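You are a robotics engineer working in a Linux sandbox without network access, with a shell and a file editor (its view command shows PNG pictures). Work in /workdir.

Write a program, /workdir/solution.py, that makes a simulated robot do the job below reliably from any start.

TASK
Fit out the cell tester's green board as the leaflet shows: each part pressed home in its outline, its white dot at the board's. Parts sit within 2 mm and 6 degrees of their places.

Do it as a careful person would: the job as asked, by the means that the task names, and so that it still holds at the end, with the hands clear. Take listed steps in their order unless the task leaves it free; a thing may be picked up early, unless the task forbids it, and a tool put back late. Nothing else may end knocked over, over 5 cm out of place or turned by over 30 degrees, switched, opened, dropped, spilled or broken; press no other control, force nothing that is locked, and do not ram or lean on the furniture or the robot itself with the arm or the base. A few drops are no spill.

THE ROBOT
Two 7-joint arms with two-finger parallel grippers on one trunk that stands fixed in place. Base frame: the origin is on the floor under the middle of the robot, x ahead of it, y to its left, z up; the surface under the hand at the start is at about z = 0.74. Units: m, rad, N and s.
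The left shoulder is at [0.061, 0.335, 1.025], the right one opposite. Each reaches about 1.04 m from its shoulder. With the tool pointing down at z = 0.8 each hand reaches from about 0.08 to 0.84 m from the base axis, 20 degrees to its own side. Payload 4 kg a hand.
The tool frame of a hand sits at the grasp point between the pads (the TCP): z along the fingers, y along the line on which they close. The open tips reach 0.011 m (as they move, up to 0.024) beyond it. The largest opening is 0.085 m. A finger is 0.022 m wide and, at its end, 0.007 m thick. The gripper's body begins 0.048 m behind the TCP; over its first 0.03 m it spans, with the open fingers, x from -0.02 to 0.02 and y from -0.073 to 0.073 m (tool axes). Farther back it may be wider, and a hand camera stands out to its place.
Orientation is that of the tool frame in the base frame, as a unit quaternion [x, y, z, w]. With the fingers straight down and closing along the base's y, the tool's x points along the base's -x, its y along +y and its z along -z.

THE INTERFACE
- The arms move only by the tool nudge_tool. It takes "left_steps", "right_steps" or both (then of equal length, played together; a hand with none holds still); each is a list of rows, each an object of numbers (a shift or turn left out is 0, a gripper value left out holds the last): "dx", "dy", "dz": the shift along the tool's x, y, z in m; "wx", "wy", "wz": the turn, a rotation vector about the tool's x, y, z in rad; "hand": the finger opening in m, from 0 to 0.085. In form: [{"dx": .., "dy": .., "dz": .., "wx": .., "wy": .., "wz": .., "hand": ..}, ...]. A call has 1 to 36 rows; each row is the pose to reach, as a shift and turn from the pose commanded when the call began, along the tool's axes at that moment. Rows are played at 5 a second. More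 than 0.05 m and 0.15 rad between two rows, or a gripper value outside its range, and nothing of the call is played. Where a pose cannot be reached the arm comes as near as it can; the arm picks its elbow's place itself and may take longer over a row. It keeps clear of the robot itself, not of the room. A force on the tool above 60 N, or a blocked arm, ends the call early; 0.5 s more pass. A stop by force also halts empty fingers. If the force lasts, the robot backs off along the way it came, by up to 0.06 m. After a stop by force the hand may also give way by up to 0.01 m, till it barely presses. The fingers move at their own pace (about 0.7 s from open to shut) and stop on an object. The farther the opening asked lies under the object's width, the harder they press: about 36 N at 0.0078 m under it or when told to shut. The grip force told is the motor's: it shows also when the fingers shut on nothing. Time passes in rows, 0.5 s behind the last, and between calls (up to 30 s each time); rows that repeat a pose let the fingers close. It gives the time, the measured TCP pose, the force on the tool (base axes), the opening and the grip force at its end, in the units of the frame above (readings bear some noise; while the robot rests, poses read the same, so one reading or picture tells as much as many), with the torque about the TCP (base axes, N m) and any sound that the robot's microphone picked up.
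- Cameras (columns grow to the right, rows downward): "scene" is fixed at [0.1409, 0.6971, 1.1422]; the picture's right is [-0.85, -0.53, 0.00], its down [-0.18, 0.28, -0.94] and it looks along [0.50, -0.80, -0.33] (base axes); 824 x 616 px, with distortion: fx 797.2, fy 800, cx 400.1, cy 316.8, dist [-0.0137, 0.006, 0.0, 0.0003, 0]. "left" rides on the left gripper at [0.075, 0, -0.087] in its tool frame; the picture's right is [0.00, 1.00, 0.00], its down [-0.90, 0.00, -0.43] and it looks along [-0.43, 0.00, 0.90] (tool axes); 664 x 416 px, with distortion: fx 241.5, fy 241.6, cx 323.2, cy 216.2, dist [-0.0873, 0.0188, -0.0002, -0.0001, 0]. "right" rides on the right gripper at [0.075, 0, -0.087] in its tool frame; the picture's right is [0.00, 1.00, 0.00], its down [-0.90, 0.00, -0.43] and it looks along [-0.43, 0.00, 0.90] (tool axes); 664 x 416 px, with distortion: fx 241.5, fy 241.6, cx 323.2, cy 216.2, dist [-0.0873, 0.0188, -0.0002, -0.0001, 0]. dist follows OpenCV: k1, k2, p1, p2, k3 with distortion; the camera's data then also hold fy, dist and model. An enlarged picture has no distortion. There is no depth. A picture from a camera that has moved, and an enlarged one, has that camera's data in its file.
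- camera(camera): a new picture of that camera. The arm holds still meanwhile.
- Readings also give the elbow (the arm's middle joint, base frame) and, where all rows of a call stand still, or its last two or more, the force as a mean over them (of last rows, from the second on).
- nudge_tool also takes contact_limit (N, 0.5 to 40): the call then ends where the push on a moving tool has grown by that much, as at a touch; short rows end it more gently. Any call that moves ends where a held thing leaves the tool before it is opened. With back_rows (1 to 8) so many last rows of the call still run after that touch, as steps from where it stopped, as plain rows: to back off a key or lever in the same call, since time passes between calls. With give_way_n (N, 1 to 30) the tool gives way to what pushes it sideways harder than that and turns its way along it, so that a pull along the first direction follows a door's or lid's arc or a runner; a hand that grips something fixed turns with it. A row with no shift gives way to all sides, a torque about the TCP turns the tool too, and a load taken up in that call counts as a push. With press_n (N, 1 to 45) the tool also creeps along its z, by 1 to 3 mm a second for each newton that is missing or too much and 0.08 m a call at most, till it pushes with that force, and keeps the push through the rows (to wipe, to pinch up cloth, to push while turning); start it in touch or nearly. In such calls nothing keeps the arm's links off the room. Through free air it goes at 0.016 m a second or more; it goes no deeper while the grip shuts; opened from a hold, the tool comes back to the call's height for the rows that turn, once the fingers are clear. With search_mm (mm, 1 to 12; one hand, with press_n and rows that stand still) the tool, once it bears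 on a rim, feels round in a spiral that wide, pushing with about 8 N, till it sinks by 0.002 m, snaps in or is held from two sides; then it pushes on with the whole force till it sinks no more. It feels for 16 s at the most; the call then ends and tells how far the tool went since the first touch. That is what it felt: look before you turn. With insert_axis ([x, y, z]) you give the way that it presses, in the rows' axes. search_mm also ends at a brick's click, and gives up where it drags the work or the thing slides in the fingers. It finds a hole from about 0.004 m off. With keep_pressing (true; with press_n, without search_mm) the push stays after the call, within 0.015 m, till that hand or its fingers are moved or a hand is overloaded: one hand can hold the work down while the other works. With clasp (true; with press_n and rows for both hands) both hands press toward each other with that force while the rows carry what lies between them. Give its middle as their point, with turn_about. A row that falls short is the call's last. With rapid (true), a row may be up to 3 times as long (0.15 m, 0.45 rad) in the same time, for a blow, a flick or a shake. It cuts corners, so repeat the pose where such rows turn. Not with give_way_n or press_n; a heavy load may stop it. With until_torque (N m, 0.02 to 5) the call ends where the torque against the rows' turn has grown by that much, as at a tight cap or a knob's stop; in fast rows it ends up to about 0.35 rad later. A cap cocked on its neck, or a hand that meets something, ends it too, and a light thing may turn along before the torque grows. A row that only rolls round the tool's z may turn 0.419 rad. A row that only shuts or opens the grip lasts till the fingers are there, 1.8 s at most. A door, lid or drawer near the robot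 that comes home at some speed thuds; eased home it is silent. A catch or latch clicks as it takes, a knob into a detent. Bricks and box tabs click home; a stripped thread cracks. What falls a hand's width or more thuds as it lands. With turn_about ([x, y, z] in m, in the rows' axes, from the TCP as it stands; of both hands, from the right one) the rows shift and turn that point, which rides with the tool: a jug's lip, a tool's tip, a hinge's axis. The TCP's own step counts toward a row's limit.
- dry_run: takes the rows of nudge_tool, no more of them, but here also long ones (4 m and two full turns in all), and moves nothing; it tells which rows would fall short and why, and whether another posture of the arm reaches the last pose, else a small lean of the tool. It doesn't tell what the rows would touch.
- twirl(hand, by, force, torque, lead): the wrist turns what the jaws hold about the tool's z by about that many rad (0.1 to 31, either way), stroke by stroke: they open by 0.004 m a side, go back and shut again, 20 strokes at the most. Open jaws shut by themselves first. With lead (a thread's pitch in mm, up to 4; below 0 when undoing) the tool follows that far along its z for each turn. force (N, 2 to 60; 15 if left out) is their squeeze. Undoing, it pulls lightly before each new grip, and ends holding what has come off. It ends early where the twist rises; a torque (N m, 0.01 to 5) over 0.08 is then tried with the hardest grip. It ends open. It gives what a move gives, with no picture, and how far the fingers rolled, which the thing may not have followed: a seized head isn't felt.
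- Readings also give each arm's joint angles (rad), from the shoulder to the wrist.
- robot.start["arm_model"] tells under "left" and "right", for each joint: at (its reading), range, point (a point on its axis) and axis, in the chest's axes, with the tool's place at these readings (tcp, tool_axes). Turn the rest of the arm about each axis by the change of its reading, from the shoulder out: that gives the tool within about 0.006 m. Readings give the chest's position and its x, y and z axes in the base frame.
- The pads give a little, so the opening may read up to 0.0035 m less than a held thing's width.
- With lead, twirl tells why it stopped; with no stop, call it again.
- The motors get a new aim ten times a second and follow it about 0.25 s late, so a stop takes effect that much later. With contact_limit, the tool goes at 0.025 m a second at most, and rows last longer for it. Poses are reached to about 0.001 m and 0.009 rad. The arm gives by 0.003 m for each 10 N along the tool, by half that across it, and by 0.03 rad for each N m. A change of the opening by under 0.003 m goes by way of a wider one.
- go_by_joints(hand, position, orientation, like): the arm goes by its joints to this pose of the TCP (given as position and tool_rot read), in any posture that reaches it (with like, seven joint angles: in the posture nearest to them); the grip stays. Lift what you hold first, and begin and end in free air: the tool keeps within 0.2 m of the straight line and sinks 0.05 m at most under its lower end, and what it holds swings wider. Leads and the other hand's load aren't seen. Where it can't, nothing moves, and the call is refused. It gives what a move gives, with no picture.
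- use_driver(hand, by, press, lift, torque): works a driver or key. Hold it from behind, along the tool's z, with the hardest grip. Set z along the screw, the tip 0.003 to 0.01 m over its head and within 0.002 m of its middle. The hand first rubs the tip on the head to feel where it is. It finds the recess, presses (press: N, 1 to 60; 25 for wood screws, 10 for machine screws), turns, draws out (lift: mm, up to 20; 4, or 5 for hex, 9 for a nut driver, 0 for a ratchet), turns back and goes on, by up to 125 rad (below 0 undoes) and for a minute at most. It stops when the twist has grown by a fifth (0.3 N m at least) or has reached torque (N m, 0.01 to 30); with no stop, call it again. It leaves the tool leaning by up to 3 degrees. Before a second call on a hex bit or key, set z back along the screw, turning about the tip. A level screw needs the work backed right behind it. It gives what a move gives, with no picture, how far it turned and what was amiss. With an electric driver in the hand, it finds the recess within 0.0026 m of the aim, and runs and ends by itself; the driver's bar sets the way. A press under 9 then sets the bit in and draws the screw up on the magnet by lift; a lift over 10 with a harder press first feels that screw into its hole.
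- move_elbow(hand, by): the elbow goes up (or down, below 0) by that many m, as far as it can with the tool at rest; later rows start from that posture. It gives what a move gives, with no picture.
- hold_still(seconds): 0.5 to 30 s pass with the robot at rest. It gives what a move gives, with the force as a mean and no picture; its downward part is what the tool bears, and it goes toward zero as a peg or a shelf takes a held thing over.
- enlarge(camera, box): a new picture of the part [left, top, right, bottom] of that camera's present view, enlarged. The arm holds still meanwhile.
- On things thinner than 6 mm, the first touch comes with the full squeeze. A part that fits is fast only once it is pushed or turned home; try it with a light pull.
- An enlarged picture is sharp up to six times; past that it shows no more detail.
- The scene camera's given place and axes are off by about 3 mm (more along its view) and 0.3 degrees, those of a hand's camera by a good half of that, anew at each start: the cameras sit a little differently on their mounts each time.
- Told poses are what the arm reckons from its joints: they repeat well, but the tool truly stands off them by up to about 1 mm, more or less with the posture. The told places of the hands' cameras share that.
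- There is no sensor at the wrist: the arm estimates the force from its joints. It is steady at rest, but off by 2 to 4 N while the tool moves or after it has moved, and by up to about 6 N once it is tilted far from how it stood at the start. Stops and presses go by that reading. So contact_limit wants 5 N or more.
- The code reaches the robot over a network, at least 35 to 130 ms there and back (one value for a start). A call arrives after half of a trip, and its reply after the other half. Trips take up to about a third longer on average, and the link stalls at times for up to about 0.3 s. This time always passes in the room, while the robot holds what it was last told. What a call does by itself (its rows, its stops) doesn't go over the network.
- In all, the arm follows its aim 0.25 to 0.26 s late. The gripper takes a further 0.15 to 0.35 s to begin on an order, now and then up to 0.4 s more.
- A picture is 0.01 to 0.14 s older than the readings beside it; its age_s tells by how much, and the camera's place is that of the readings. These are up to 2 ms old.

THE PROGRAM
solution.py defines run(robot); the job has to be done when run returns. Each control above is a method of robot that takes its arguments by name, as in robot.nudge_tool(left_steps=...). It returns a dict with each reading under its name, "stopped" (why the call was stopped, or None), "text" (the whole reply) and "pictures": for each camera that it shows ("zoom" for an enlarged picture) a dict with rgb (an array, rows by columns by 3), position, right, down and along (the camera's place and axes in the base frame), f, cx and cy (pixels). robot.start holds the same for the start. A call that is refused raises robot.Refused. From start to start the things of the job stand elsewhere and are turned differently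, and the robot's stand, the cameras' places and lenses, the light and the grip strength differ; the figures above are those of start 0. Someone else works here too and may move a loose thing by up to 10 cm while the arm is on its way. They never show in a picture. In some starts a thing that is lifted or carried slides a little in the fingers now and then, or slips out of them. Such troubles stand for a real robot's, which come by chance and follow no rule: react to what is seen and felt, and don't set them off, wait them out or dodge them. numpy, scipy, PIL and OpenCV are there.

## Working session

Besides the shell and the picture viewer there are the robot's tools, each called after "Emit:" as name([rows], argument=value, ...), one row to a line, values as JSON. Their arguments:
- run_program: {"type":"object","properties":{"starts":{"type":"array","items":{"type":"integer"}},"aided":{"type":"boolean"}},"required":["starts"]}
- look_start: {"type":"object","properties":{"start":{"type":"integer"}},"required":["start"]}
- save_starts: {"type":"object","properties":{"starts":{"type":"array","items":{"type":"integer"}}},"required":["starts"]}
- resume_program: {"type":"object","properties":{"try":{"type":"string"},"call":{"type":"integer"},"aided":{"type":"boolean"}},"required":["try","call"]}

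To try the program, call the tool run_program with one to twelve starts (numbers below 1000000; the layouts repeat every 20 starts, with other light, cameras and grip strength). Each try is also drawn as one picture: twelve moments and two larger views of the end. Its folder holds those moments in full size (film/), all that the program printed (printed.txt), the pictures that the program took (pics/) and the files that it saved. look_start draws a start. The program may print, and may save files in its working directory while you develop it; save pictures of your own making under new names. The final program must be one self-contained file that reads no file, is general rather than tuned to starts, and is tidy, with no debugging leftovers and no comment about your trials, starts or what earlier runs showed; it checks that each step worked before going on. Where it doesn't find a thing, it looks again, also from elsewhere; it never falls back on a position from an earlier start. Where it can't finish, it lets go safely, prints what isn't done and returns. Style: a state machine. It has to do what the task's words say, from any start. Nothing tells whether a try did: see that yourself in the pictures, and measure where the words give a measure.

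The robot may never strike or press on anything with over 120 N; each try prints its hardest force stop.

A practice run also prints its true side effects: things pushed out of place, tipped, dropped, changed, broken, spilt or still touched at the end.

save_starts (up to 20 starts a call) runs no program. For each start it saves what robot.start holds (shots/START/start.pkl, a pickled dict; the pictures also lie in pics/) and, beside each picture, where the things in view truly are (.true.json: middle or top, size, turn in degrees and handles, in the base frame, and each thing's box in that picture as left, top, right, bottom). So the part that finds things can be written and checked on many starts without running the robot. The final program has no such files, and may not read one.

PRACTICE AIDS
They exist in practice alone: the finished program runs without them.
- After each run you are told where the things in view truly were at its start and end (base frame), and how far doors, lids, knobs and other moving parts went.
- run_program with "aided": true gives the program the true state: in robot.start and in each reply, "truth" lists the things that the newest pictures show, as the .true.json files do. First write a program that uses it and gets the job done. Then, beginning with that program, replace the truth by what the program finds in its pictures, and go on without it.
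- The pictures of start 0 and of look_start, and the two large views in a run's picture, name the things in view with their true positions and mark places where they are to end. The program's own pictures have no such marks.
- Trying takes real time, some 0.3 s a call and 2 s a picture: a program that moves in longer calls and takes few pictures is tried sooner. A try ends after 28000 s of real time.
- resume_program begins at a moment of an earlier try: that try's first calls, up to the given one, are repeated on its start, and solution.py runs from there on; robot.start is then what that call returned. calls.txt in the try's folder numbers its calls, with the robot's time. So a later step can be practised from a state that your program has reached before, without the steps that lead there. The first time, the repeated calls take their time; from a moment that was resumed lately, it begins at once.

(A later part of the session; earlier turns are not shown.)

```bash
cd /workdir; cat src/70_plan*
```

```text
# ---------------------------------------------------------------- planning grasps

STANDOFF = 0.05
TIGHT, ROOMY = 0.005, 0.011
MOST_LEAN = 62 * DEG
CAMERA_PLACE = (0.075, 0, -0.087)
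MOST_COST = 25.0
SKIM = 0.6 * MM


class Grasps:
    """Ways to pinch a part: the tool's poses in the part's frame, the widths, and what each costs
    for merely holding the part and for pressing it home."""

    def __init__(self, poses, widths, holding, pressing):
        self.poses = np.reshape(poses, (-1, 4, 4))
        self.widths, self.holding, self.pressing = (np.atleast_1d(column) for column in (widths, holding, pressing))

    def __len__(self):
        return len(self.widths)

    def __getitem__(self, chosen):
        return Grasps(self.poses[chosen], self.widths[chosen], self.holding[chosen], self.pressing[chosen])

    def twisted(self, angle):
        return Grasps(frame(turn(angle * EZ)) @ self.poses, self.widths, self.holding, self.pressing)

    def room(self, pose, obstacles, spare=TIGHT, boxes=slice(None)):
        """How far the hand stays from obstacles, for each grasp of a part that has this pose."""
        room = np.zeros(len(self))
        for width in set(self.widths):
            chosen = self.widths == width
            room[chosen] = hand_boxes(width, spare)[boxes].room(pose @ self.poses[chosen], obstacles)
        return room


def grip_costs(face, width, axes, place):
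    """The costs of holding and of pressing with pads that touch some of a face's points."""
    x, _, z = ((face - place) @ axes).T
    tip = tip_reach(width)
    depth = np.minimum(PAD_HALF_WIDTH - abs(x), tip - z) / MM
    touched = face[(depth > 0) & (z > tip - 0.036)] / MM
    if depth.max() < 2.4 or not len(touched):
        return math.inf, math.inf
    span = np.linalg.norm(np.ptp(touched, axis=0))
    holding = (max(5.5 - depth.max(), 0) / 1.4) ** 2 + (max(11 - span, 0) / 6) ** 2
    aside = np.linalg.norm(touched.mean(0)[:2])
    slant = math.acos(np.clip(-axes[2, 2], -1, 1))
    parallax = math.acos(unit(place + axes @ CAMERA_PLACE)[2])
    poorly_seen = 3.5 * (width < 0.008) + min((max(30 * DEG - parallax, 0) / (12 * DEG)) ** 2, 1.5)
    return holding, 1.5 * holding + poorly_seen + (aside / 4) ** 2 + (slant / 0.55) ** 2 + 10 * abs(place[:2] @ axes[:2, 0])


def grip_faces(kind):
    """For each way of pinching a kind: the closing direction, the width, and the points that the pads may touch."""
    for axis, width, half, foot, top in kind.grips:
        angles = np.arange(12) * math.pi / 6 if axis is None else (axis * math.pi / 2, axis * math.pi / 2 + math.pi)
        for angle in angles:
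            closing = turn(angle * EZ) @ EX
            u, v = np.meshgrid(np.linspace(-half, half, math.ceil(half) + 2), np.linspace(foot, top, math.ceil(top - foot) + 1))
            yield closing, width * MM, (u.reshape(-1, 1) * np.cross(EZ, closing) + v.reshape(-1, 1) * EZ) * MM


@functools.lru_cache(None)
def all_grasps(kind):
    found = []
    for closing, width, face in grip_faces(kind):
        tip = tip_reach(width)
        for angle in np.arange(-150, 151, 15) * DEG:
            along = turn(angle * closing) @ -EZ
            axes = np.stack([np.cross(closing, along), closing, along], 1)
            x, _, z = (face @ axes).T
            shifts = np.ptp(x) / 2 + PAD_HALF_WIDTH - np.array([4, 5.5, 9]) * MM
            depths = z.min() + np.array([2.5, 3.2, 4, 4.8, 5.6, 7, 8.5, 10, 12, 14, 17, 20]) * MM
            for shift, depth in itertools.product((0, *shifts, *-shifts), depths[depths < z.max() + 6.5 * MM]):
                place = axes @ ((x.min() + x.max()) / 2 + shift, 0, depth - tip)
                costs = grip_costs(face, width, axes, place)
                if costs[0] < 6 and ((kind.corners - place) @ along).min() > tip - 0.04:
                    found.append((frame(axes, place), width, *costs))
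    return Grasps(*map(np.array, zip(*found)))


def corner_grasps(kind, pose):
    """Ways to pinch a part that has this pose by its outermost corners or edges. They do for no more than carrying it."""
    corners, found = apply(pose, kind.corners), []
    edge = pose[:3, np.argmin(abs(pose[2, :3]))]
    for yaw in math.atan2(edge[1], edge[0]) + np.arange(0, 360, 6) * DEG:
        reach = corners @ tool_axes(yaw)[:, 1]
        ends = [corners[abs(reach - end) < 0.3 * MM] for end in (reach.min(), reach.max())]
        touches = np.array([(*end[:, :2].mean(0), end[:, 2].max()) for end in ends])
        width, step = round(np.ptp(reach), 3), max(max(end[:, 2].min() for end in ends) - touches[:, 2].min(), 0)
        for lean in np.array([0, -10, 10, -20, 20, -30, 30]) * DEG:
            axes = tool_axes(yaw) @ turn(lean * EY)
            x, y, z = (touches @ axes).T
            slack, slant = PAD_HALF_WIDTH - 2 * MM - np.ptp(x) / 2, math.hypot(np.ptp(x), step) / width
            for shift in (0, -slack, slack) if slack > 0 and slant < 0.55 else ():
                tip = axes @ (x.mean() + shift, y.mean(), z.max())
                depth = min((tip[2] - PAD_HALF_WIDTH * abs(math.sin(lean)) - corners[:, 2].min()) / math.cos(lean), 7 * MM)
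                if depth > 1.2 * MM:
                    tool = inverse(pose) @ back(frame(axes, tip), tip_reach(width) - depth)
                    found.append((tool, width, 4 + 8 * slant + 150 * abs(shift) + 4 * abs(lean), math.inf))
    return Grasps(*map(np.array, zip(*found))) if found else all_grasps(kind)[:0]


def present_grasp(kind, held):
    """The grasp that a hand really has on a part that sits in it like this."""
    tool = inverse(held)
    closing, width, face = max(grip_faces(kind), key=lambda way: way[0] @ tool[:3, 1])
    if closing @ tool[:3, 1] < math.cos(9 * DEG) and not kind.round:
        return Grasps(tool, round(np.ptp(kind.corners @ tool[:3, 1]), 3), 6.0, math.inf)
    costs = grip_costs(face, width, tool[:3, :3], tool[:3, 3])
    return Grasps(tool, width, *np.minimum(costs, (6.0, 14.0)))


def room_cost(lack):
    """What it costs to have so much less room than is wanted."""
    lack = np.maximum(lack / MM, 0)
    return np.where(lack > 3, np.inf, (lack / 1.3) ** 2 + 3 * np.maximum(lack - 1.7, 0))


def arm_costs(arm, tools):
    """What it costs an arm to come to each of some poses along the tool's axis."""
    return arm.strain(tools) + 0.3 * arm.strain(back(tools, STANDOFF))


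def hand_costs(grasps, pose, obstacles, costs):
    """Adds to each grasp's cost that of the hand's lean and of its room, on a part that has this pose."""
    lean = np.arccos(np.clip(-(pose @ grasps.poses)[:, 2, 2], -1, 1))
    costs = costs + np.where(lean > MOST_LEAN, np.inf, (lean / 0.8) ** 2)
    obstacles = obstacles.near(pose[:3, 3], 0.3)
    for boxes, wanted in ((slice(0, 4), 2.5 * MM), (slice(4, None), 6 * MM)):
        left = costs < MOST_COST
        costs[left] += room_cost(wanted - grasps[left].room(pose, obstacles, boxes=boxes))
    return np.where(costs < MOST_COST, costs, np.inf)


def reach_costs(arm, grasps, pose, obstacles, costs):
    return hand_costs(grasps, pose, obstacles, costs + arm_costs(arm, pose @ grasps.poses))


Plan = collections.namedtuple("Plan", "cost arm grasp way")
Seating = collections.namedtuple("Seating", "seat")
Handover = collections.namedtuple("Handover", "pose grasp")
Resting = collections.namedtuple("Resting", "pose")
Carry = collections.namedtuple("Carry", "")
Shove = collections.namedtuple("Shove", "start stroke")
NO_PLAN = Plan(math.inf, None, None, None)


def cheapest(*plans):
    return min(plans, key=lambda plan: plan.cost)


class Planner:
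    """Finds how a part gets into its slot: directly, from hand to hand, or by way of the table.

    The grasps of a round part are twisted so that some close along the given direction of its frame.
    """

    def __init__(self, world, link, part, slot, closing):
        self.world, self.link, self.part, self.slot = world, link, part, slot
        self.obstacles = world.obstacles(part)
        self.twist = math.atan2(closing[1], closing[0]) if part.kind.round else 0.0
        self.grasps = all_grasps(part.kind).twisted(self.twist)
        self.passing_cost = 2.0 + 3 * max(slot.passes - 1, 0)
        self.resting_cost = 4.0 + 3 * max(slot.rests - 1, 0)

    def seating(self, arm, grasps, short=0.0):
        """For each grasp, the cost of pressing the part to so far short of home, and the best pose to seat it in."""
        seats = np.array(self.world.seats(self.slot))
        costs = np.array([reach_costs(arm, grasps, shifted(seat, short * EZ), self.obstacles, grasps.pressing) for seat in seats])
        return costs.min(0), seats[costs.argmin(0)]

    def seatings(self):
        """For each arm, what seating costs with each of the part's grasps, and the poses for it."""
        grasps, seats = self.grasps, np.array(self.world.seats(self.slot))
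        lowest = np.where(grasps.pressing < 8, grasps.pressing, np.inf)
        hands = np.array([hand_costs(grasps, seat, self.obstacles, lowest) for seat in seats[:self.part.kind.symmetry or 1]])
        found = {}
        for arm in self.link.arms:
            costs = np.array([hand + arm_costs(arm, seat @ grasps.poses) for hand, seat in zip(hands, seats)])
            found[arm] = costs.min(0), seats[costs.argmin(0)]
        return found

    def meeting(self, giver, given, taken):
        """The cheapest pose in front of the board for a part to pass between two grasps, and its cost."""
        left, right = (given, taken) if giver.side > 0 else (taken, given)
        apart, together = right.poses[0, :3, 2] - left.poses[0, :3, 2], right.poses[0, :3, 2] + left.poses[0, :3, 2]
        local = axes_along(EY, -EZ) @ axes_along(apart, together + 0.01 * left.poses[0, :3, 0]).T
        angles = list(itertools.product((-20, 0, 20), (0, -25, -50, -75), (-25, 0, 25)))
        x, middle = self.world.board[0, 3], self.part.kind.middle
        places = np.array(list(itertools.product((x - 0.115, x - 0.15), (-0.08, 0, 0.08), self.world.level + np.array([0.07, 0.11]))))
        poses = np.array([frame(rotation, place - rotation @ middle) for place in places
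                          for rotation in Rotation.from_euler("xyz", angles, degrees=True).as_matrix() @ local])
        cost = np.repeat(12 * (places[:, 2] - self.world.level) + 8 * (x - 0.115 - places[:, 0]), len(angles))
        for arm, grasp in ((giver, given), (self.link.other(giver), taken)):
            tools = poses @ grasp.poses[0]
            cost += arm_costs(arm, tools) + (np.arccos(np.clip(-tools[:, 2, 2], -1, 1)) / 1.3) ** 2
        for k in np.argsort(cost)[:12]:
            if np.isfinite(cost[k]) and min(grasp.room(poses[k], self.obstacles)[0] for grasp in (given, taken)) >= 0.01:
                return cost[k], poses[k]
        return math.inf, None

    def passings(self, given, taken, costs, bound):
        """Adds to the costs of some grasps that of taking the part from a hand that holds it."""
        hand = hand_boxes(given.widths[0], TIGHT).at(given.poses[0])
        costs = np.where(taken.poses[:, :3, 2] @ given.poses[0, :3, 2] < 0.55, costs, np.inf)
        for boxes, wanted in ((slice(0, 2), 3 * MM), (slice(2, None), 5 * MM)):
            left = costs < bound
            costs[left] += room_cost(wanted - taken[left].room(np.eye(4), hand, ROOMY, boxes))
        return np.where(costs < bound, costs, np.inf)

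    def hidden(self, given, taken):
        """The share of the part that the giving hand hides from the taking hand's camera."""
        eye = apply(back(taken.poses[0], 0.03), CAMERA_PLACE)
        points = self.part.kind.shape.surface(eye)[0][::3]
        return hand_boxes(given.widths[0]).at(given.poses[0]).hide(points, eye).mean()

    def handover(self, giver, grasps, costs, bound):
        """The cheapest plan under a bound in which one of these grasps passes the part to the other hand."""
        seating = self.seatings[self.link.other(giver)][0]
        chosen = np.argsort(seating)[:300]
        taken, seating = self.grasps[chosen], seating[chosen] + self.passing_cost
        pairs, best = [], NO_PLAN
        for k in np.argsort(costs)[:250]:
            if costs[k] + seating[0] < bound:
                passing = self.passings(grasps[[k]], taken, seating + costs[k], bound)
                pairs += [(passing[j], k, j) for j in np.argsort(passing)[:8] if np.isfinite(passing[j])]
                bound = min(bound, passing.min() + 5)
        for cost, k, j in sorted(pairs)[:80]:
            if cost < best.cost:
                cost += (self.hidden(grasps[[k]], taken[[j]]) / 0.55) ** 3
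                extra, pose = self.meeting(giver, grasps[[k]], taken[[j]])
                best = cheapest(best, Plan(cost + extra, giver, grasps[[k]], Handover(pose, taken[[j]])))
        return best

    def stopovers(self):
        """Poses for the part on a free spot of the table, each with the cost of going on from there."""
        kind, spot, grasps = self.part.kind, self.world.free_spot(self.part), self.grasps
        poses, reach = [], {arm: [] for arm in self.link.arms}
        for up in kind.rests:
            rotation = turn(swing(turn(self.twist * EZ) @ up, EZ))
            first = frame(rotation, spot - rotation @ kind.middle)
            first = shifted(first, (self.world.level - kind.boxes.lowest(first)) * EZ)
            hand = hand_costs(grasps, first, self.obstacles[:1], np.zeros(len(grasps)))
            left = np.isfinite(hand)
            for yaw in np.arange(0, 360, 30) * DEG:
                poses.append(turned(first, yaw * EZ, spot))
                for arm in self.link.arms:
                    reach[arm].append(hand.copy())
                    reach[arm][-1][left] += arm_costs(arm, poses[-1] @ grasps.poses[left])
        values = np.full(len(poses), np.inf)
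        for _ in range(2):
            onward = {arm: np.minimum(self.seatings[arm][0], (reach[arm] + values[:, None]).min(0) + grasps.holding + self.resting_cost)
                      for arm in self.link.arms}
            values = np.min([(reach[arm] + onward[arm]).min(1) for arm in self.link.arms], 0)
        return poses, np.minimum(values, 20 + 0.01 * np.arange(len(poses)))

    def resting(self, arm, grasps, costs, bound):
        """The cheapest plan under a bound in which one of these grasps sets the part down to be taken anew."""
        chosen = np.argsort(costs)[:200]
        grasps, costs, best = grasps[chosen], costs[chosen] + self.resting_cost, NO_PLAN
        poses, values = self.stopovers
        for k in np.argsort(values):
            if costs[0] + values[k] < min(bound, best.cost):
                total = reach_costs(arm, grasps, poses[k], self.obstacles, np.zeros(len(grasps))) + costs + values[k]
                best = cheapest(best, Plan(total.min(), arm, grasps[[total.argmin()]], Resting(poses[k])))
        return best

    def detours(self, best, options):
        """A plan, or a cheaper one by way of the other hand or the table; options are arms, grasps and costs so far."""
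        for detour, least in ((self.handover, self.passing_cost), (self.resting, self.resting_cost)):
            for arm, grasps, costs in options:
                if (costs + grasps.holding).min() + least < best.cost:
                    best = cheapest(best, detour(arm, grasps, costs + grasps.holding, best.cost))
        return best

    def carry(self, haste):
        """The cheapest plan in which the part is taken by its corners, and laid where there is room round it."""
        pose, spot, best = self.part.pose, self.world.free_spot(self.part), NO_PLAN
        grasps = corner_grasps(self.part.kind, pose)
        if self.part.kind.round or not len(grasps) or np.linalg.norm((spot - self.part.middle)[:2]) < 0.04:
            return best
        for arm in self.link.arms:
            costs = reach_costs(arm, grasps, pose, self.obstacles, grasps.holding) + self.moving(arm, pose @ grasps.poses, haste)
            best = cheapest(best, Plan(4 + costs.min(), arm, grasps[[costs.argmin()]], Carry()))
        return best

    def slides(self, things):
        """Ways along which the part can slide to where it has more room, each with its price, the cheapest first."""
        part, found, lengths = self.part, [], np.arange(0, 0.085, 0.004)
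        for bearing in np.arange(0, 360, 10) * DEG:
            strokes = np.outer(lengths, turn(bearing * EZ) @ EY)
            room = part.kind.boxes.room([shifted(part.pose, stroke) for stroke in strokes], things, 0.016)
            free = (np.minimum.accumulate(room) > min(room[0], MM) - 0.5 * MM) & self.world.on_bench(part.middle + strokes)
            prices = np.where(free & (lengths > 0.007) & (room > room[0] + 1.5 * MM), 25 * lengths - 400 * room, np.inf)
            found.append((prices.min(), bearing, strokes[prices.argmin()]))
        return sorted((entry for entry in found if np.isfinite(entry[0])), key=lambda entry: entry[0])

    def touches(self, bearing):
        """Poses from which shut fingers can push the part along a bearing, and their prices."""
        part, pads = self.part, hand_boxes(0.0)[:2]
        way, across = turn(bearing * EZ)[:, 1], turn(bearing * EZ)[:, 0]
        body = part.kind.boxes.at(part.pose)
        corners = body.corners()
        points = np.concatenate([(share * corners[:, :, None] + (1 - share) * corners[:, None]).reshape(-1, 3) for share in (0.25, 0.5)])
        behind, beside = (part.middle - points) @ way, (points - part.middle) @ across
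        tools, prices = [], []
        for quarters, aside, space in itertools.product(range(4), np.array([0, -3, 3, -6, 6, -9, 9]) * MM, (4 * MM, 2 * MM)):
            depth, breadth = np.roll((0.007, PAD_HALF_WIDTH), quarters)
            faced = abs(beside - aside) < breadth + MM
            if not faced.any():
                continue
            top = points[faced & (behind > behind[faced].max() - 5 * MM), 2].max()
            tip = part.middle - (behind[faced].max() + depth + space) * way + aside * across
            floor = self.world.floor(tip + np.array([a * way + b * across for a in (-depth, depth, 0.02) for b in (-breadth, breadth)])).max()
            tip[2] = max(floor + (2 * MM if top > floor + 6 * MM else SKIM), top - 9 * MM)
            for lean in SLIGHT_LEANS:
                tools.append(back(frame(tool_axes(bearing + quarters * math.pi / 2, lean), tip), tip_reach(0.0)))
                tools[-1][2, 3] += tip[2] - pads.lowest(tools[-1])
                prices.append(200 * abs(aside) + 300 * max(6 * MM - top + tip[2], 0) - 300 * space + quarters % 2 + 6 * np.linalg.norm(lean))
        tools = np.array(tools)
        ahead = frame(None, 0.009 * way + SKIM * EZ) @ tools
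        fitting = (pads.room(tools, body) > MM) & (pads.room(ahead, body) < 0)
        return tools[fitting], np.array(prices)[fitting]

    def shove(self):
        """The cheapest plan in which shut fingers push the part away from what it lies against."""
        part, hand, best, starts = self.part, hand_boxes(0.0), NO_PLAN, {}
        things = self.obstacles[1:].near(part.middle, 0.3)
        things = things[things.corners()[..., 2].max(1) > part.kind.boxes.lowest(part.pose) + 1.5 * MM]
        for price, bearing, slide in self.slides(things):
            price += (16 if leaning(part.kind, part.pose) else 26) + 3 * self.slot.shoves + 60 * max(slide[0], 0)
            if price - 1.5 > best.cost:
                break
            if bearing not in starts:
                tools, costs = self.touches(bearing)
                starts[bearing] = tools, costs + room_cost(1.5 * MM - hand.room(tools, things))
            (tools, costs), stroke = starts[bearing], slide + 0.004 * unit(slide)
            for k in np.argsort(costs)[:10]:
                if price + costs[k] < best.cost:
                    way = np.array([shifted(tools[k], share * stroke) for share in np.linspace(0, 1, 6)])
                    cost = price + costs[k] + room_cost(1.5 * MM - hand.room(way[1:], things).min())
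                    best = cheapest(best, *(Plan(cost + arm_costs(arm, way).max() + self.repeats(arm, tools[k]), arm, None, Shove(tools[k], stroke))
                                            for arm in self.link.arms))
        return best

    def repeats(self, arm, tools):
        """What it costs to try again what has been tried in vain."""
        return sum((1 + (by is arm)) * (angles_between(tools[..., :3, :3], tool[:3, :3]) < 0.4) for by, tool in self.slot.tried)

    def moving(self, arm, tools, haste):
        """What it costs an arm to come to some poses; haste rewards those that it stands before already."""
        turning = angles_between(tools[:, :3, :3], arm.aim[:3, :3])
        nearby = (turning < 0.3) & (np.linalg.norm(arm.aim[:3, 3] - self.part.middle) < 0.12)
        return self.repeats(arm, tools) + 0.05 * turning - haste * nearby

    def from_table(self, haste=0.7):
        """The cheapest plan for a part that lies loose."""
        pose, options, best = self.part.pose, [], NO_PLAN
        tools = pose @ self.grasps.poses
        hand = hand_costs(self.grasps, pose, self.obstacles, np.zeros(len(tools)))
        for arm in self.link.arms:
            costs = hand + arm_costs(arm, tools) + self.moving(arm, tools, haste)
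            seating, seats = self.seatings[arm]
            k = np.argmin(costs + seating)
            best = cheapest(best, Plan(costs[k] + seating[k], arm, self.grasps[[k]], Seating(seats[k])))
            left = costs < MOST_COST
            if left.any():
                options.append((arm, self.grasps[left], costs[left]))
        best = self.detours(best, options)
        if best.cost > (13 if leaning(self.part.kind, pose) else 22):
            best = cheapest(best, self.carry(haste), self.shove())
        return best

    def from_hand(self, arm):
        """The cheapest plan for a part that an arm holds. Where its fingers lack room, it may go in half way."""
        grasp, best = present_grasp(self.part.kind, arm.held), NO_PLAN
        if not np.isfinite(grasp.pressing[0]):
            return best
        for short in (0, 1.5 * MM, 3 * MM):
            costs, seats = self.seating(arm, grasp, short)
            best = cheapest(best, Plan(costs[0] + 1.3 * short / MM, arm, grasp, Seating(seats[0])))
        return self.detours(best, [(arm, grasp, np.zeros(1))])
```

```bash
cd /workdir; cat src/10_geo* src/20_shape*; cat src/*.py > /tmp/all.py; python3 -m pyflakes /tmp/all.py; awk 'length>120' /tmp/all.py | wc -l; awk 'length>130' /tmp/all.py | wc -l
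```

```text
# ---------------------------------------------------------------- geometry

MM = 0.001
DEG = math.pi / 180
EX, EY, EZ = np.eye(3)


def unit(v):
    v = np.asarray(v, float)
    return v / np.maximum(np.linalg.norm(v, axis=-1, keepdims=True), 1e-12)


def turn(vector):
    return Rotation.from_rotvec(vector).as_matrix()


def turn_vector(matrix):
    return Rotation.from_matrix(matrix).as_rotvec()


def frame(rotation=None, position=(0, 0, 0)):
    pose = np.eye(4)
    if rotation is not None:
        pose[:3, :3] = rotation
    pose[:3, 3] = position
    return pose


HALF_TURN = frame(turn(math.pi * EZ))


def inverse(pose):
    return np.linalg.inv(pose)


def apply(pose, points):
    return np.asarray(points, float) @ pose[:3, :3].T + pose[:3, 3]


def shifted(pose, by):
    return frame(pose[:3, :3], pose[:3, 3] + by)


def turned(pose, vector, about):
    rotation = turn(vector)
    return frame(rotation, about - rotation @ about) @ pose


def swing(a, b):
    """The shortest turn that takes direction a to direction b, as a rotation vector."""
    axis = np.cross(a, b)
    sine = np.linalg.norm(axis)
    if sine < 1e-9:
        return np.zeros(3) if a @ b > 0 else math.pi * unit(np.cross(a, [0.3, 0.5, 0.8]))
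    return axis / sine * math.atan2(sine, a @ b)


def gap(a, b):
    """Distance and angle between two poses."""
    return np.linalg.norm(a[:3, 3] - b[:3, 3]), np.linalg.norm(turn_vector(a[:3, :3].T @ b[:3, :3]))


def angles_between(rotations, rotation):
    return np.arccos(np.clip(((rotations * rotation).sum((-2, -1)) - 1) / 2, -1, 1))


class Boxes:
    """A set of oriented boxes."""

    def __init__(self, poses=(), halves=()):
        self.poses = np.reshape(poses, (-1, 4, 4)).astype(float)
        self.halves = np.reshape(halves, (-1, 3)).astype(float)

    @staticmethod
    def between(*corner_pairs):
        """Boxes along the axes, from pairs of opposite corners in mm."""
        pairs = np.array(corner_pairs, float) * MM
        return Boxes([frame(None, p.mean(0)) for p in pairs], abs(pairs[:, 1] - pairs[:, 0]) / 2)

    def __len__(self):
        return len(self.halves)

    def __add__(self, other):
        return Boxes(np.concatenate([self.poses, other.poses]), np.concatenate([self.halves, other.halves]))

    def __getitem__(self, chosen):
        return Boxes(self.poses[chosen], self.halves[chosen])

    def at(self, poses):
        """The set moved to a pose, or repeated at each of several."""
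        poses = np.reshape(poses, (-1, 1, 4, 4))
        return Boxes(poses @ self.poses, np.tile(self.halves, (len(poses), 1)))

    def grown(self, by):
        return Boxes(self.poses, np.maximum(self.halves + by, 1e-5))

    def corners(self):
        signs = np.array(list(itertools.product((-1, 1), repeat=3)))
        local = signs * self.halves[:, None]
        return local @ self.poses[:, :3, :3].transpose(0, 2, 1) + self.poses[:, None, :3, 3]

    def distances(self, points):
        """Distance of each point to each box."""
        local = (np.reshape(points, (1, -1, 3)) - self.poses[:, None, :3, 3]) @ self.poses[:, :3, :3]
        return np.linalg.norm(np.maximum(abs(local) - self.halves[:, None], 0), axis=-1).T

    def near(self, point, radius):
        return self[self.distances(point)[0] < radius] if len(self) else self

    def hide(self, points, eye):
        """Tells for each point whether a box lies between it and the eye."""
        if not len(self) or not len(points):
            return np.zeros(len(points), bool)
        axes, centres = self.poses[:, :3, :3], self.poses[:, None, :3, 3]
        start = (points[None] - centres) @ axes
        ray = (eye - centres) @ axes - start
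        ray[abs(ray) < 1e-12] = 1e-12
        middle, reach = -start / ray, self.halves[:, None] / abs(ray)
        enter, leave = (middle - reach).max(2), (middle + reach).min(2)
        return ((enter < leave) & (leave > 0) & (enter < 1)).any(0)

    def clearances(self, other, enough):
        """For each box, a lower bound of its distance to another set; below 0 where they overlap."""
        least = np.full(len(self), float(enough))
        if not len(self) or not len(other):
            return least
        near = other.distances(self.poses[:, :3, 3]) < (np.linalg.norm(self.halves, axis=1) + enough)[:, None]
        near &= (self.distances(other.poses[:, :3, 3]) < (np.linalg.norm(other.halves, axis=1) + enough)[:, None]).T
        i, j = np.nonzero(near)
        a, b = self.poses[i, :3, :3].transpose(0, 2, 1), other.poses[j, :3, :3].transpose(0, 2, 1)
        crossed = np.cross(a[:, :, None], b[:, None] + 1e-5).reshape(-1, 9, 3)
        axes = np.concatenate([a, b, unit(crossed)], 1)
        apart = abs(axes @ (other.poses[j, :3, 3] - self.poses[i, :3, 3])[..., None])
        apart -= abs(axes @ a.transpose(0, 2, 1)) @ self.halves[i][..., None]
        apart -= abs(axes @ b.transpose(0, 2, 1)) @ other.halves[j][..., None]
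        np.minimum.at(least, i, apart[..., 0].max(1))
        return least

    def room(self, poses, other, enough=0.01):
        """For each of several poses, how far this set stays there from another."""
        poses = np.reshape(poses, (-1, 4, 4))
        found = [self.at(poses[k:k + 200]).clearances(other, enough).reshape(-1, len(self)).min(1)
                 for k in range(0, len(poses), 200)]
        return np.concatenate(found) if found else np.zeros(0)

    def lowest(self, poses):
        """The height of the set's lowest corner at a pose, or at each of several."""
        return self.at(poses).corners()[..., 2].reshape(*np.shape(poses)[:-2], -1).min(-1)


# ---------------------------------------------------------------- models of things

LINE = 2


class Shape:
    """What a thing looks like: points on its edges and on its faces, and the boxes that fill it.

    It is built in mm. An edge row holds the point, its tangent, the normals of the two faces that
    meet there, the radius of the rounding, the side (for the outline of a round body), the contrast
    (+1 for a light mark, -1 for a dark one, LINE for a thin light line, 0 for an edge), and whether
    it is a fine detail, which repeats too closely to guide a rough fit.
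    """

    def __init__(self, step=1.0):
        self.step = step
        self.edges = np.zeros((0, 16))
        self.skin = np.zeros((0, 7))
        self.colours = np.zeros(0, "U8")
        self.solid = Boxes()
        self.blades = Boxes()

    def add_edge(self, points, tangent, a, b, radius=0.0, side=0, contrast=0, fine=False):
        columns = [np.broadcast_to(c, points.shape) for c in (points * MM, tangent, a, b)]
        columns.append(np.tile((radius * MM, side, contrast, fine), (len(points), 1)))
        self.edges = np.vstack([self.edges, np.hstack(columns)])

    def add_skin(self, points, normal, colour, area):
        rows = np.hstack([points * MM, np.broadcast_to(normal, points.shape), np.full((len(points), 1), area / len(points))])
        self.skin = np.vstack([self.skin, rows])
        self.colours = np.concatenate([self.colours, [colour] * len(rows)])

    def ticks(self, length, step=None):
        count = max(1, round(length / (step or self.step) + 0.0137))
        return (np.arange(count) + 0.5) / count

    def along(self, start, end):
        start, end = np.array(start, float), np.array(end, float)
        return start + self.ticks(np.linalg.norm(end - start))[:, None] * (end - start)

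    def patch(self, centre, u, v):
        a, b = np.meshgrid(*[2 * self.ticks(2 * np.linalg.norm(w), 1.3 * self.step) - 1 for w in (u, v)])
        return centre + a.reshape(-1, 1) * u + b.reshape(-1, 1) * v

    def box(self, centre, size, colour, radius=0.0, foot=True):
        """A box on its foot's middle; without foot, the edges round its foot are left out."""
        half = np.array(size, float) / 2
        centre = np.array(centre, float) + half[2] * EZ
        core = half - radius
        for k in range(3):
            t, a, b = np.roll(np.eye(3), -k, 0)
            for sa, sb in itertools.product((-1, 1), repeat=2):
                if foot or min(sa * a[2], sb * b[2]) >= 0:
                    middle = centre + (sa * a + sb * b) * core
                    self.add_edge(self.along(middle - t * core, middle + t * core), t, sa * a, sb * b, radius)
            for sign in (-1, 1):
                self.add_skin(self.patch(centre + sign * t * half, a * core, b * core), sign * t, colour,
                              4 * (a @ half) * (b @ half))
        self.solid += Boxes(frame(None, centre * MM), half * MM)
        return self

    def ring(self, radius):
        angles = 2 * math.pi * self.ticks(max(2 * math.pi * radius, 8 * self.step))
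        return np.stack([np.cos(angles), np.sin(angles), 0 * angles], 1)

    def drum(self, foot, diameter, height, colour, radius=0.0):
        foot, r = np.array(foot, float), diameter / 2
        out = self.ring(r)
        for z, sign in ((radius, -1), (height - radius, 1)):
            self.add_edge(foot + z * EZ + (r - radius) * out, np.cross(EZ, out), sign * EZ, out, radius)
            face = self.patch(np.zeros(3), r * EX, r * EY)
            face = face[np.linalg.norm(face, axis=1) < 0.9 * r]
            self.add_skin(foot + (z + sign * radius) * EZ + face, sign * EZ, colour, math.pi * r * r)
        for side in (-1, 1):
            self.add_edge(self.along(foot + radius * EZ, foot + (height - radius) * EZ), EZ, EX, EX, r, side)
        levels = self.ticks(height, 1.5 * self.step) * height
        for z in levels:
            self.add_skin(foot + z * EZ + r * out, out, colour, math.pi * diameter * height / len(levels))
        half = np.array([r * math.cos(math.pi / 12), r * math.sin(math.pi / 12), height / 2]) * MM
        for k in range(6):
            self.solid += Boxes(frame(turn(EZ * k * math.pi / 6), (foot + height / 2 * EZ) * MM), half)
        return self

    def pins(self, count, y, length=6.0):
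        for x in (np.arange(count) - (count - 1) / 2) * 2.54:
            line = self.along((x, y, -length), (x, y, 0))
            for side in (-1, 1):
                self.add_edge(line, EZ, EX, EX, 0.38, side, fine=True)
                self.add_edge(np.array([[x, y, -length]]), EX, -EZ, side * EY, fine=True)
            for normal in (EX, -EX, EY, -EY):
                self.add_skin(line[::2], normal, "gold", 0.7 * length)
        self.blades += Boxes.between(((-1.27 * count + 0.6, y - 0.7, -length), (1.27 * count - 0.6, y + 0.7, 0)))
        return self

    def unpaint(self, centre, reach):
        kept = (abs(self.skin[:, :3] / MM - centre) > reach).any(1)
        self.skin, self.colours = self.skin[kept], self.colours[kept]

    def dot(self, centre, diameter, colour="white", sign=1):
        """A round mark on a face that looks up, or down for sign -1."""
        centre, out = np.array(centre, float), self.ring(diameter / 2)
        self.add_edge(centre + diameter / 2 * out, np.cross(sign * EZ, out), sign * EZ, sign * EZ,
                      contrast=-1 if colour == "black" else 1, fine=diameter < 2)
        self.unpaint(centre, (diameter / 2 + 0.2, diameter / 2 + 0.2, 0.1))
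        self.add_skin(centre + diameter / 5 * out, sign * EZ, colour, diameter ** 2)
        return self

    def panel(self, centre, u, v, contrast, colour=None, corner=0.0):
        """A rectangular mark with the half sides u and v; it looks along u x v."""
        centre, u, v = (np.array(w, float) for w in (centre, u, v))
        normal = unit(np.cross(u, v))
        for a, b in ((u, v), (v, -u), (-u, -v), (-v, u)):
            reach = b - corner * unit(b)
            self.add_edge(self.along(centre + a - reach, centre + a + reach), unit(b), normal, normal, contrast=contrast)
        if colour:
            self.unpaint(centre, abs(u) + abs(v) + 0.2)
            self.add_skin(self.patch(centre, 0.8 * u, 0.8 * v), normal, colour, 4 * np.linalg.norm(np.cross(u, v)))
        return self

    def outline(self, eye):
        """The edge points that face an eye: their rows, places, and the directions across them."""
        points, tangents, a, b = (self.edges[:, k:k + 3] for k in (0, 3, 6, 9))
        radius, side, contrast = self.edges[:, 12:15].T
        ray = unit(eye - points)
        faces_a, faces_b = (a * ray).sum(1), (b * ray).sum(1)
        across = unit(np.cross(tangents, ray))
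        rim = (faces_a > 0) != (faces_b > 0)
        across *= np.where(side != 0, side, np.where(rim, np.sign((across * (a + b)).sum(1)), 1))[:, None]
        rim |= side != 0
        points = points + radius[:, None] * np.where(rim[:, None], across, unit(a + b))
        seen = rim | (np.minimum(faces_a, faces_b) > np.where(contrast != 0, 0.2, 0.08))
        seen &= abs((tangents * ray).sum(1)) < 0.97
        rows = np.flatnonzero(seen)
        lift = 0.1 * MM + 0.5 * np.minimum(radius[rows], MM)[:, None]
        outward = np.where(rim[:, None], across, unit(a + b))[rows]
        rows = rows[~self.solid.hide(points[rows] + lift * outward + 0.3 * MM * ray[rows], eye)]
        return rows, points[rows], across[rows], rim[rows]

    def surface(self, eye):
        """The face points that an eye sees, with their colours and the areas that they show it, in mm2."""
        points, normals = self.skin[:, :3], self.skin[:, 3:6]
        facing = (normals * unit(eye - points)).sum(1)
        rows = np.flatnonzero(facing > 0.05)
        rows = rows[~self.solid.hide(points[rows] + 0.15 * MM * normals[rows], eye)]
        return points[rows], self.colours[rows], facing[rows] * self.skin[rows, 6]


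67
29
python3.13: No module named pyflakes
```

```bash
cd /workdir; for f in src/*.py; do awk -v f=$(basename $f | cut -c1-2) 'length>120{print f":"NR":"length}' $f; done | tr '\n' ' '; echo; cat > dev/unused.py <<'EOF'
import ast,re,collections,glob
s=''.join(open(f).read() for f in sorted(glob.glob('/workdir/src/*.py')))
t=ast.parse(s)
loads=collections.Counter(); 
for n in ast.walk(t):
    if isinstance(n,ast.Name) and isinstance(n.ctx,ast.Load): loads[n.id]+=1
    if isinstance(n,ast.Attribute) and isinstance(n.ctx,ast.Load): loads[n.attr]+=1
for n in ast.walk(t):
    if isinstance(n,(ast.FunctionDef,ast.ClassDef)) and not loads[n.name] and not n.name.startswith('__'): print('unused def',n.name)
    if isinstance(n,ast.Attribute) and isinstance(n.ctx,ast.Store) and not loads[n.attr]: print('unused attr',n.attr)
    if isinstance(n,ast.Name) and isinstance(n.ctx,ast.Store) and not loads[n.id] and n.id!='_': print('unused name',n.id)
    if isinstance(n,ast.FunctionDef):
        L={x.id for x in ast.walk(n) if isinstance(x,ast.Name) and isinstance(x.ctx,ast.Load)}
        S={x.id for x in ast.walk(n) if isinstance(x,ast.Name) and isinstance(x.ctx,ast.Store)}|{a.arg for a in n.args.args}
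        u=S-L-{'_','self'}
        if u: print(n.name,'unused locals',u)
EOF
python3 dev/unused.py; python3 -c "import black" ; python3 -c "import yapf"; python3 -c "import autopep8"
```

```text
20:29:125 20:114:121 30:67:132 40:121:123 45:47:138 45:64:131 45:74:127 45:83:127 45:84:136 45:86:137 45:173:124 45:196:135 45:207:134 45:209:123 47:119:125 47:136:133 47:150:126 50:33:123 50:66:121 50:181:129 50:267:130 50:298:126 60:51:131 60:68:126 60:76:142 60:84:138 60:116:134 70:51:124 70:60:128 70:84:122 70:98:123 70:171:130 70:179:125 70:193:134 70:201:121 70:256:136 70:287:129 70:297:123 70:308:137 70:311:125 70:318:142 70:323:141 70:346:148 70:352:128 75:104:132 75:106:129 75:109:121 75:125:124 75:130:135 80:41:124 80:56:124 80:109:127 80:160:125 80:163:138 80:165:133 80:181:123 80:272:129 90:14:121 90:85:143 90:166:123 90:205:144 90:208:126 90:209:137 90:214:142 90:218:133 90:232:135 90:284:135 
find_trays unused locals {'score'}Traceback (most recent call last):
  File "<string>", line 1, in <module>
    import black
ModuleNotFoundError: No module named 'black'
Traceback (most recent call last):
  File "<string>", line 1, in <module>
    import yapf
ModuleNotFoundError: No module named 'yapf'
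Traceback (most recent call last):
  File "<string>", line 1, in <module>
    import autopep8
ModuleNotFoundError: No module named 'autopep8'
```

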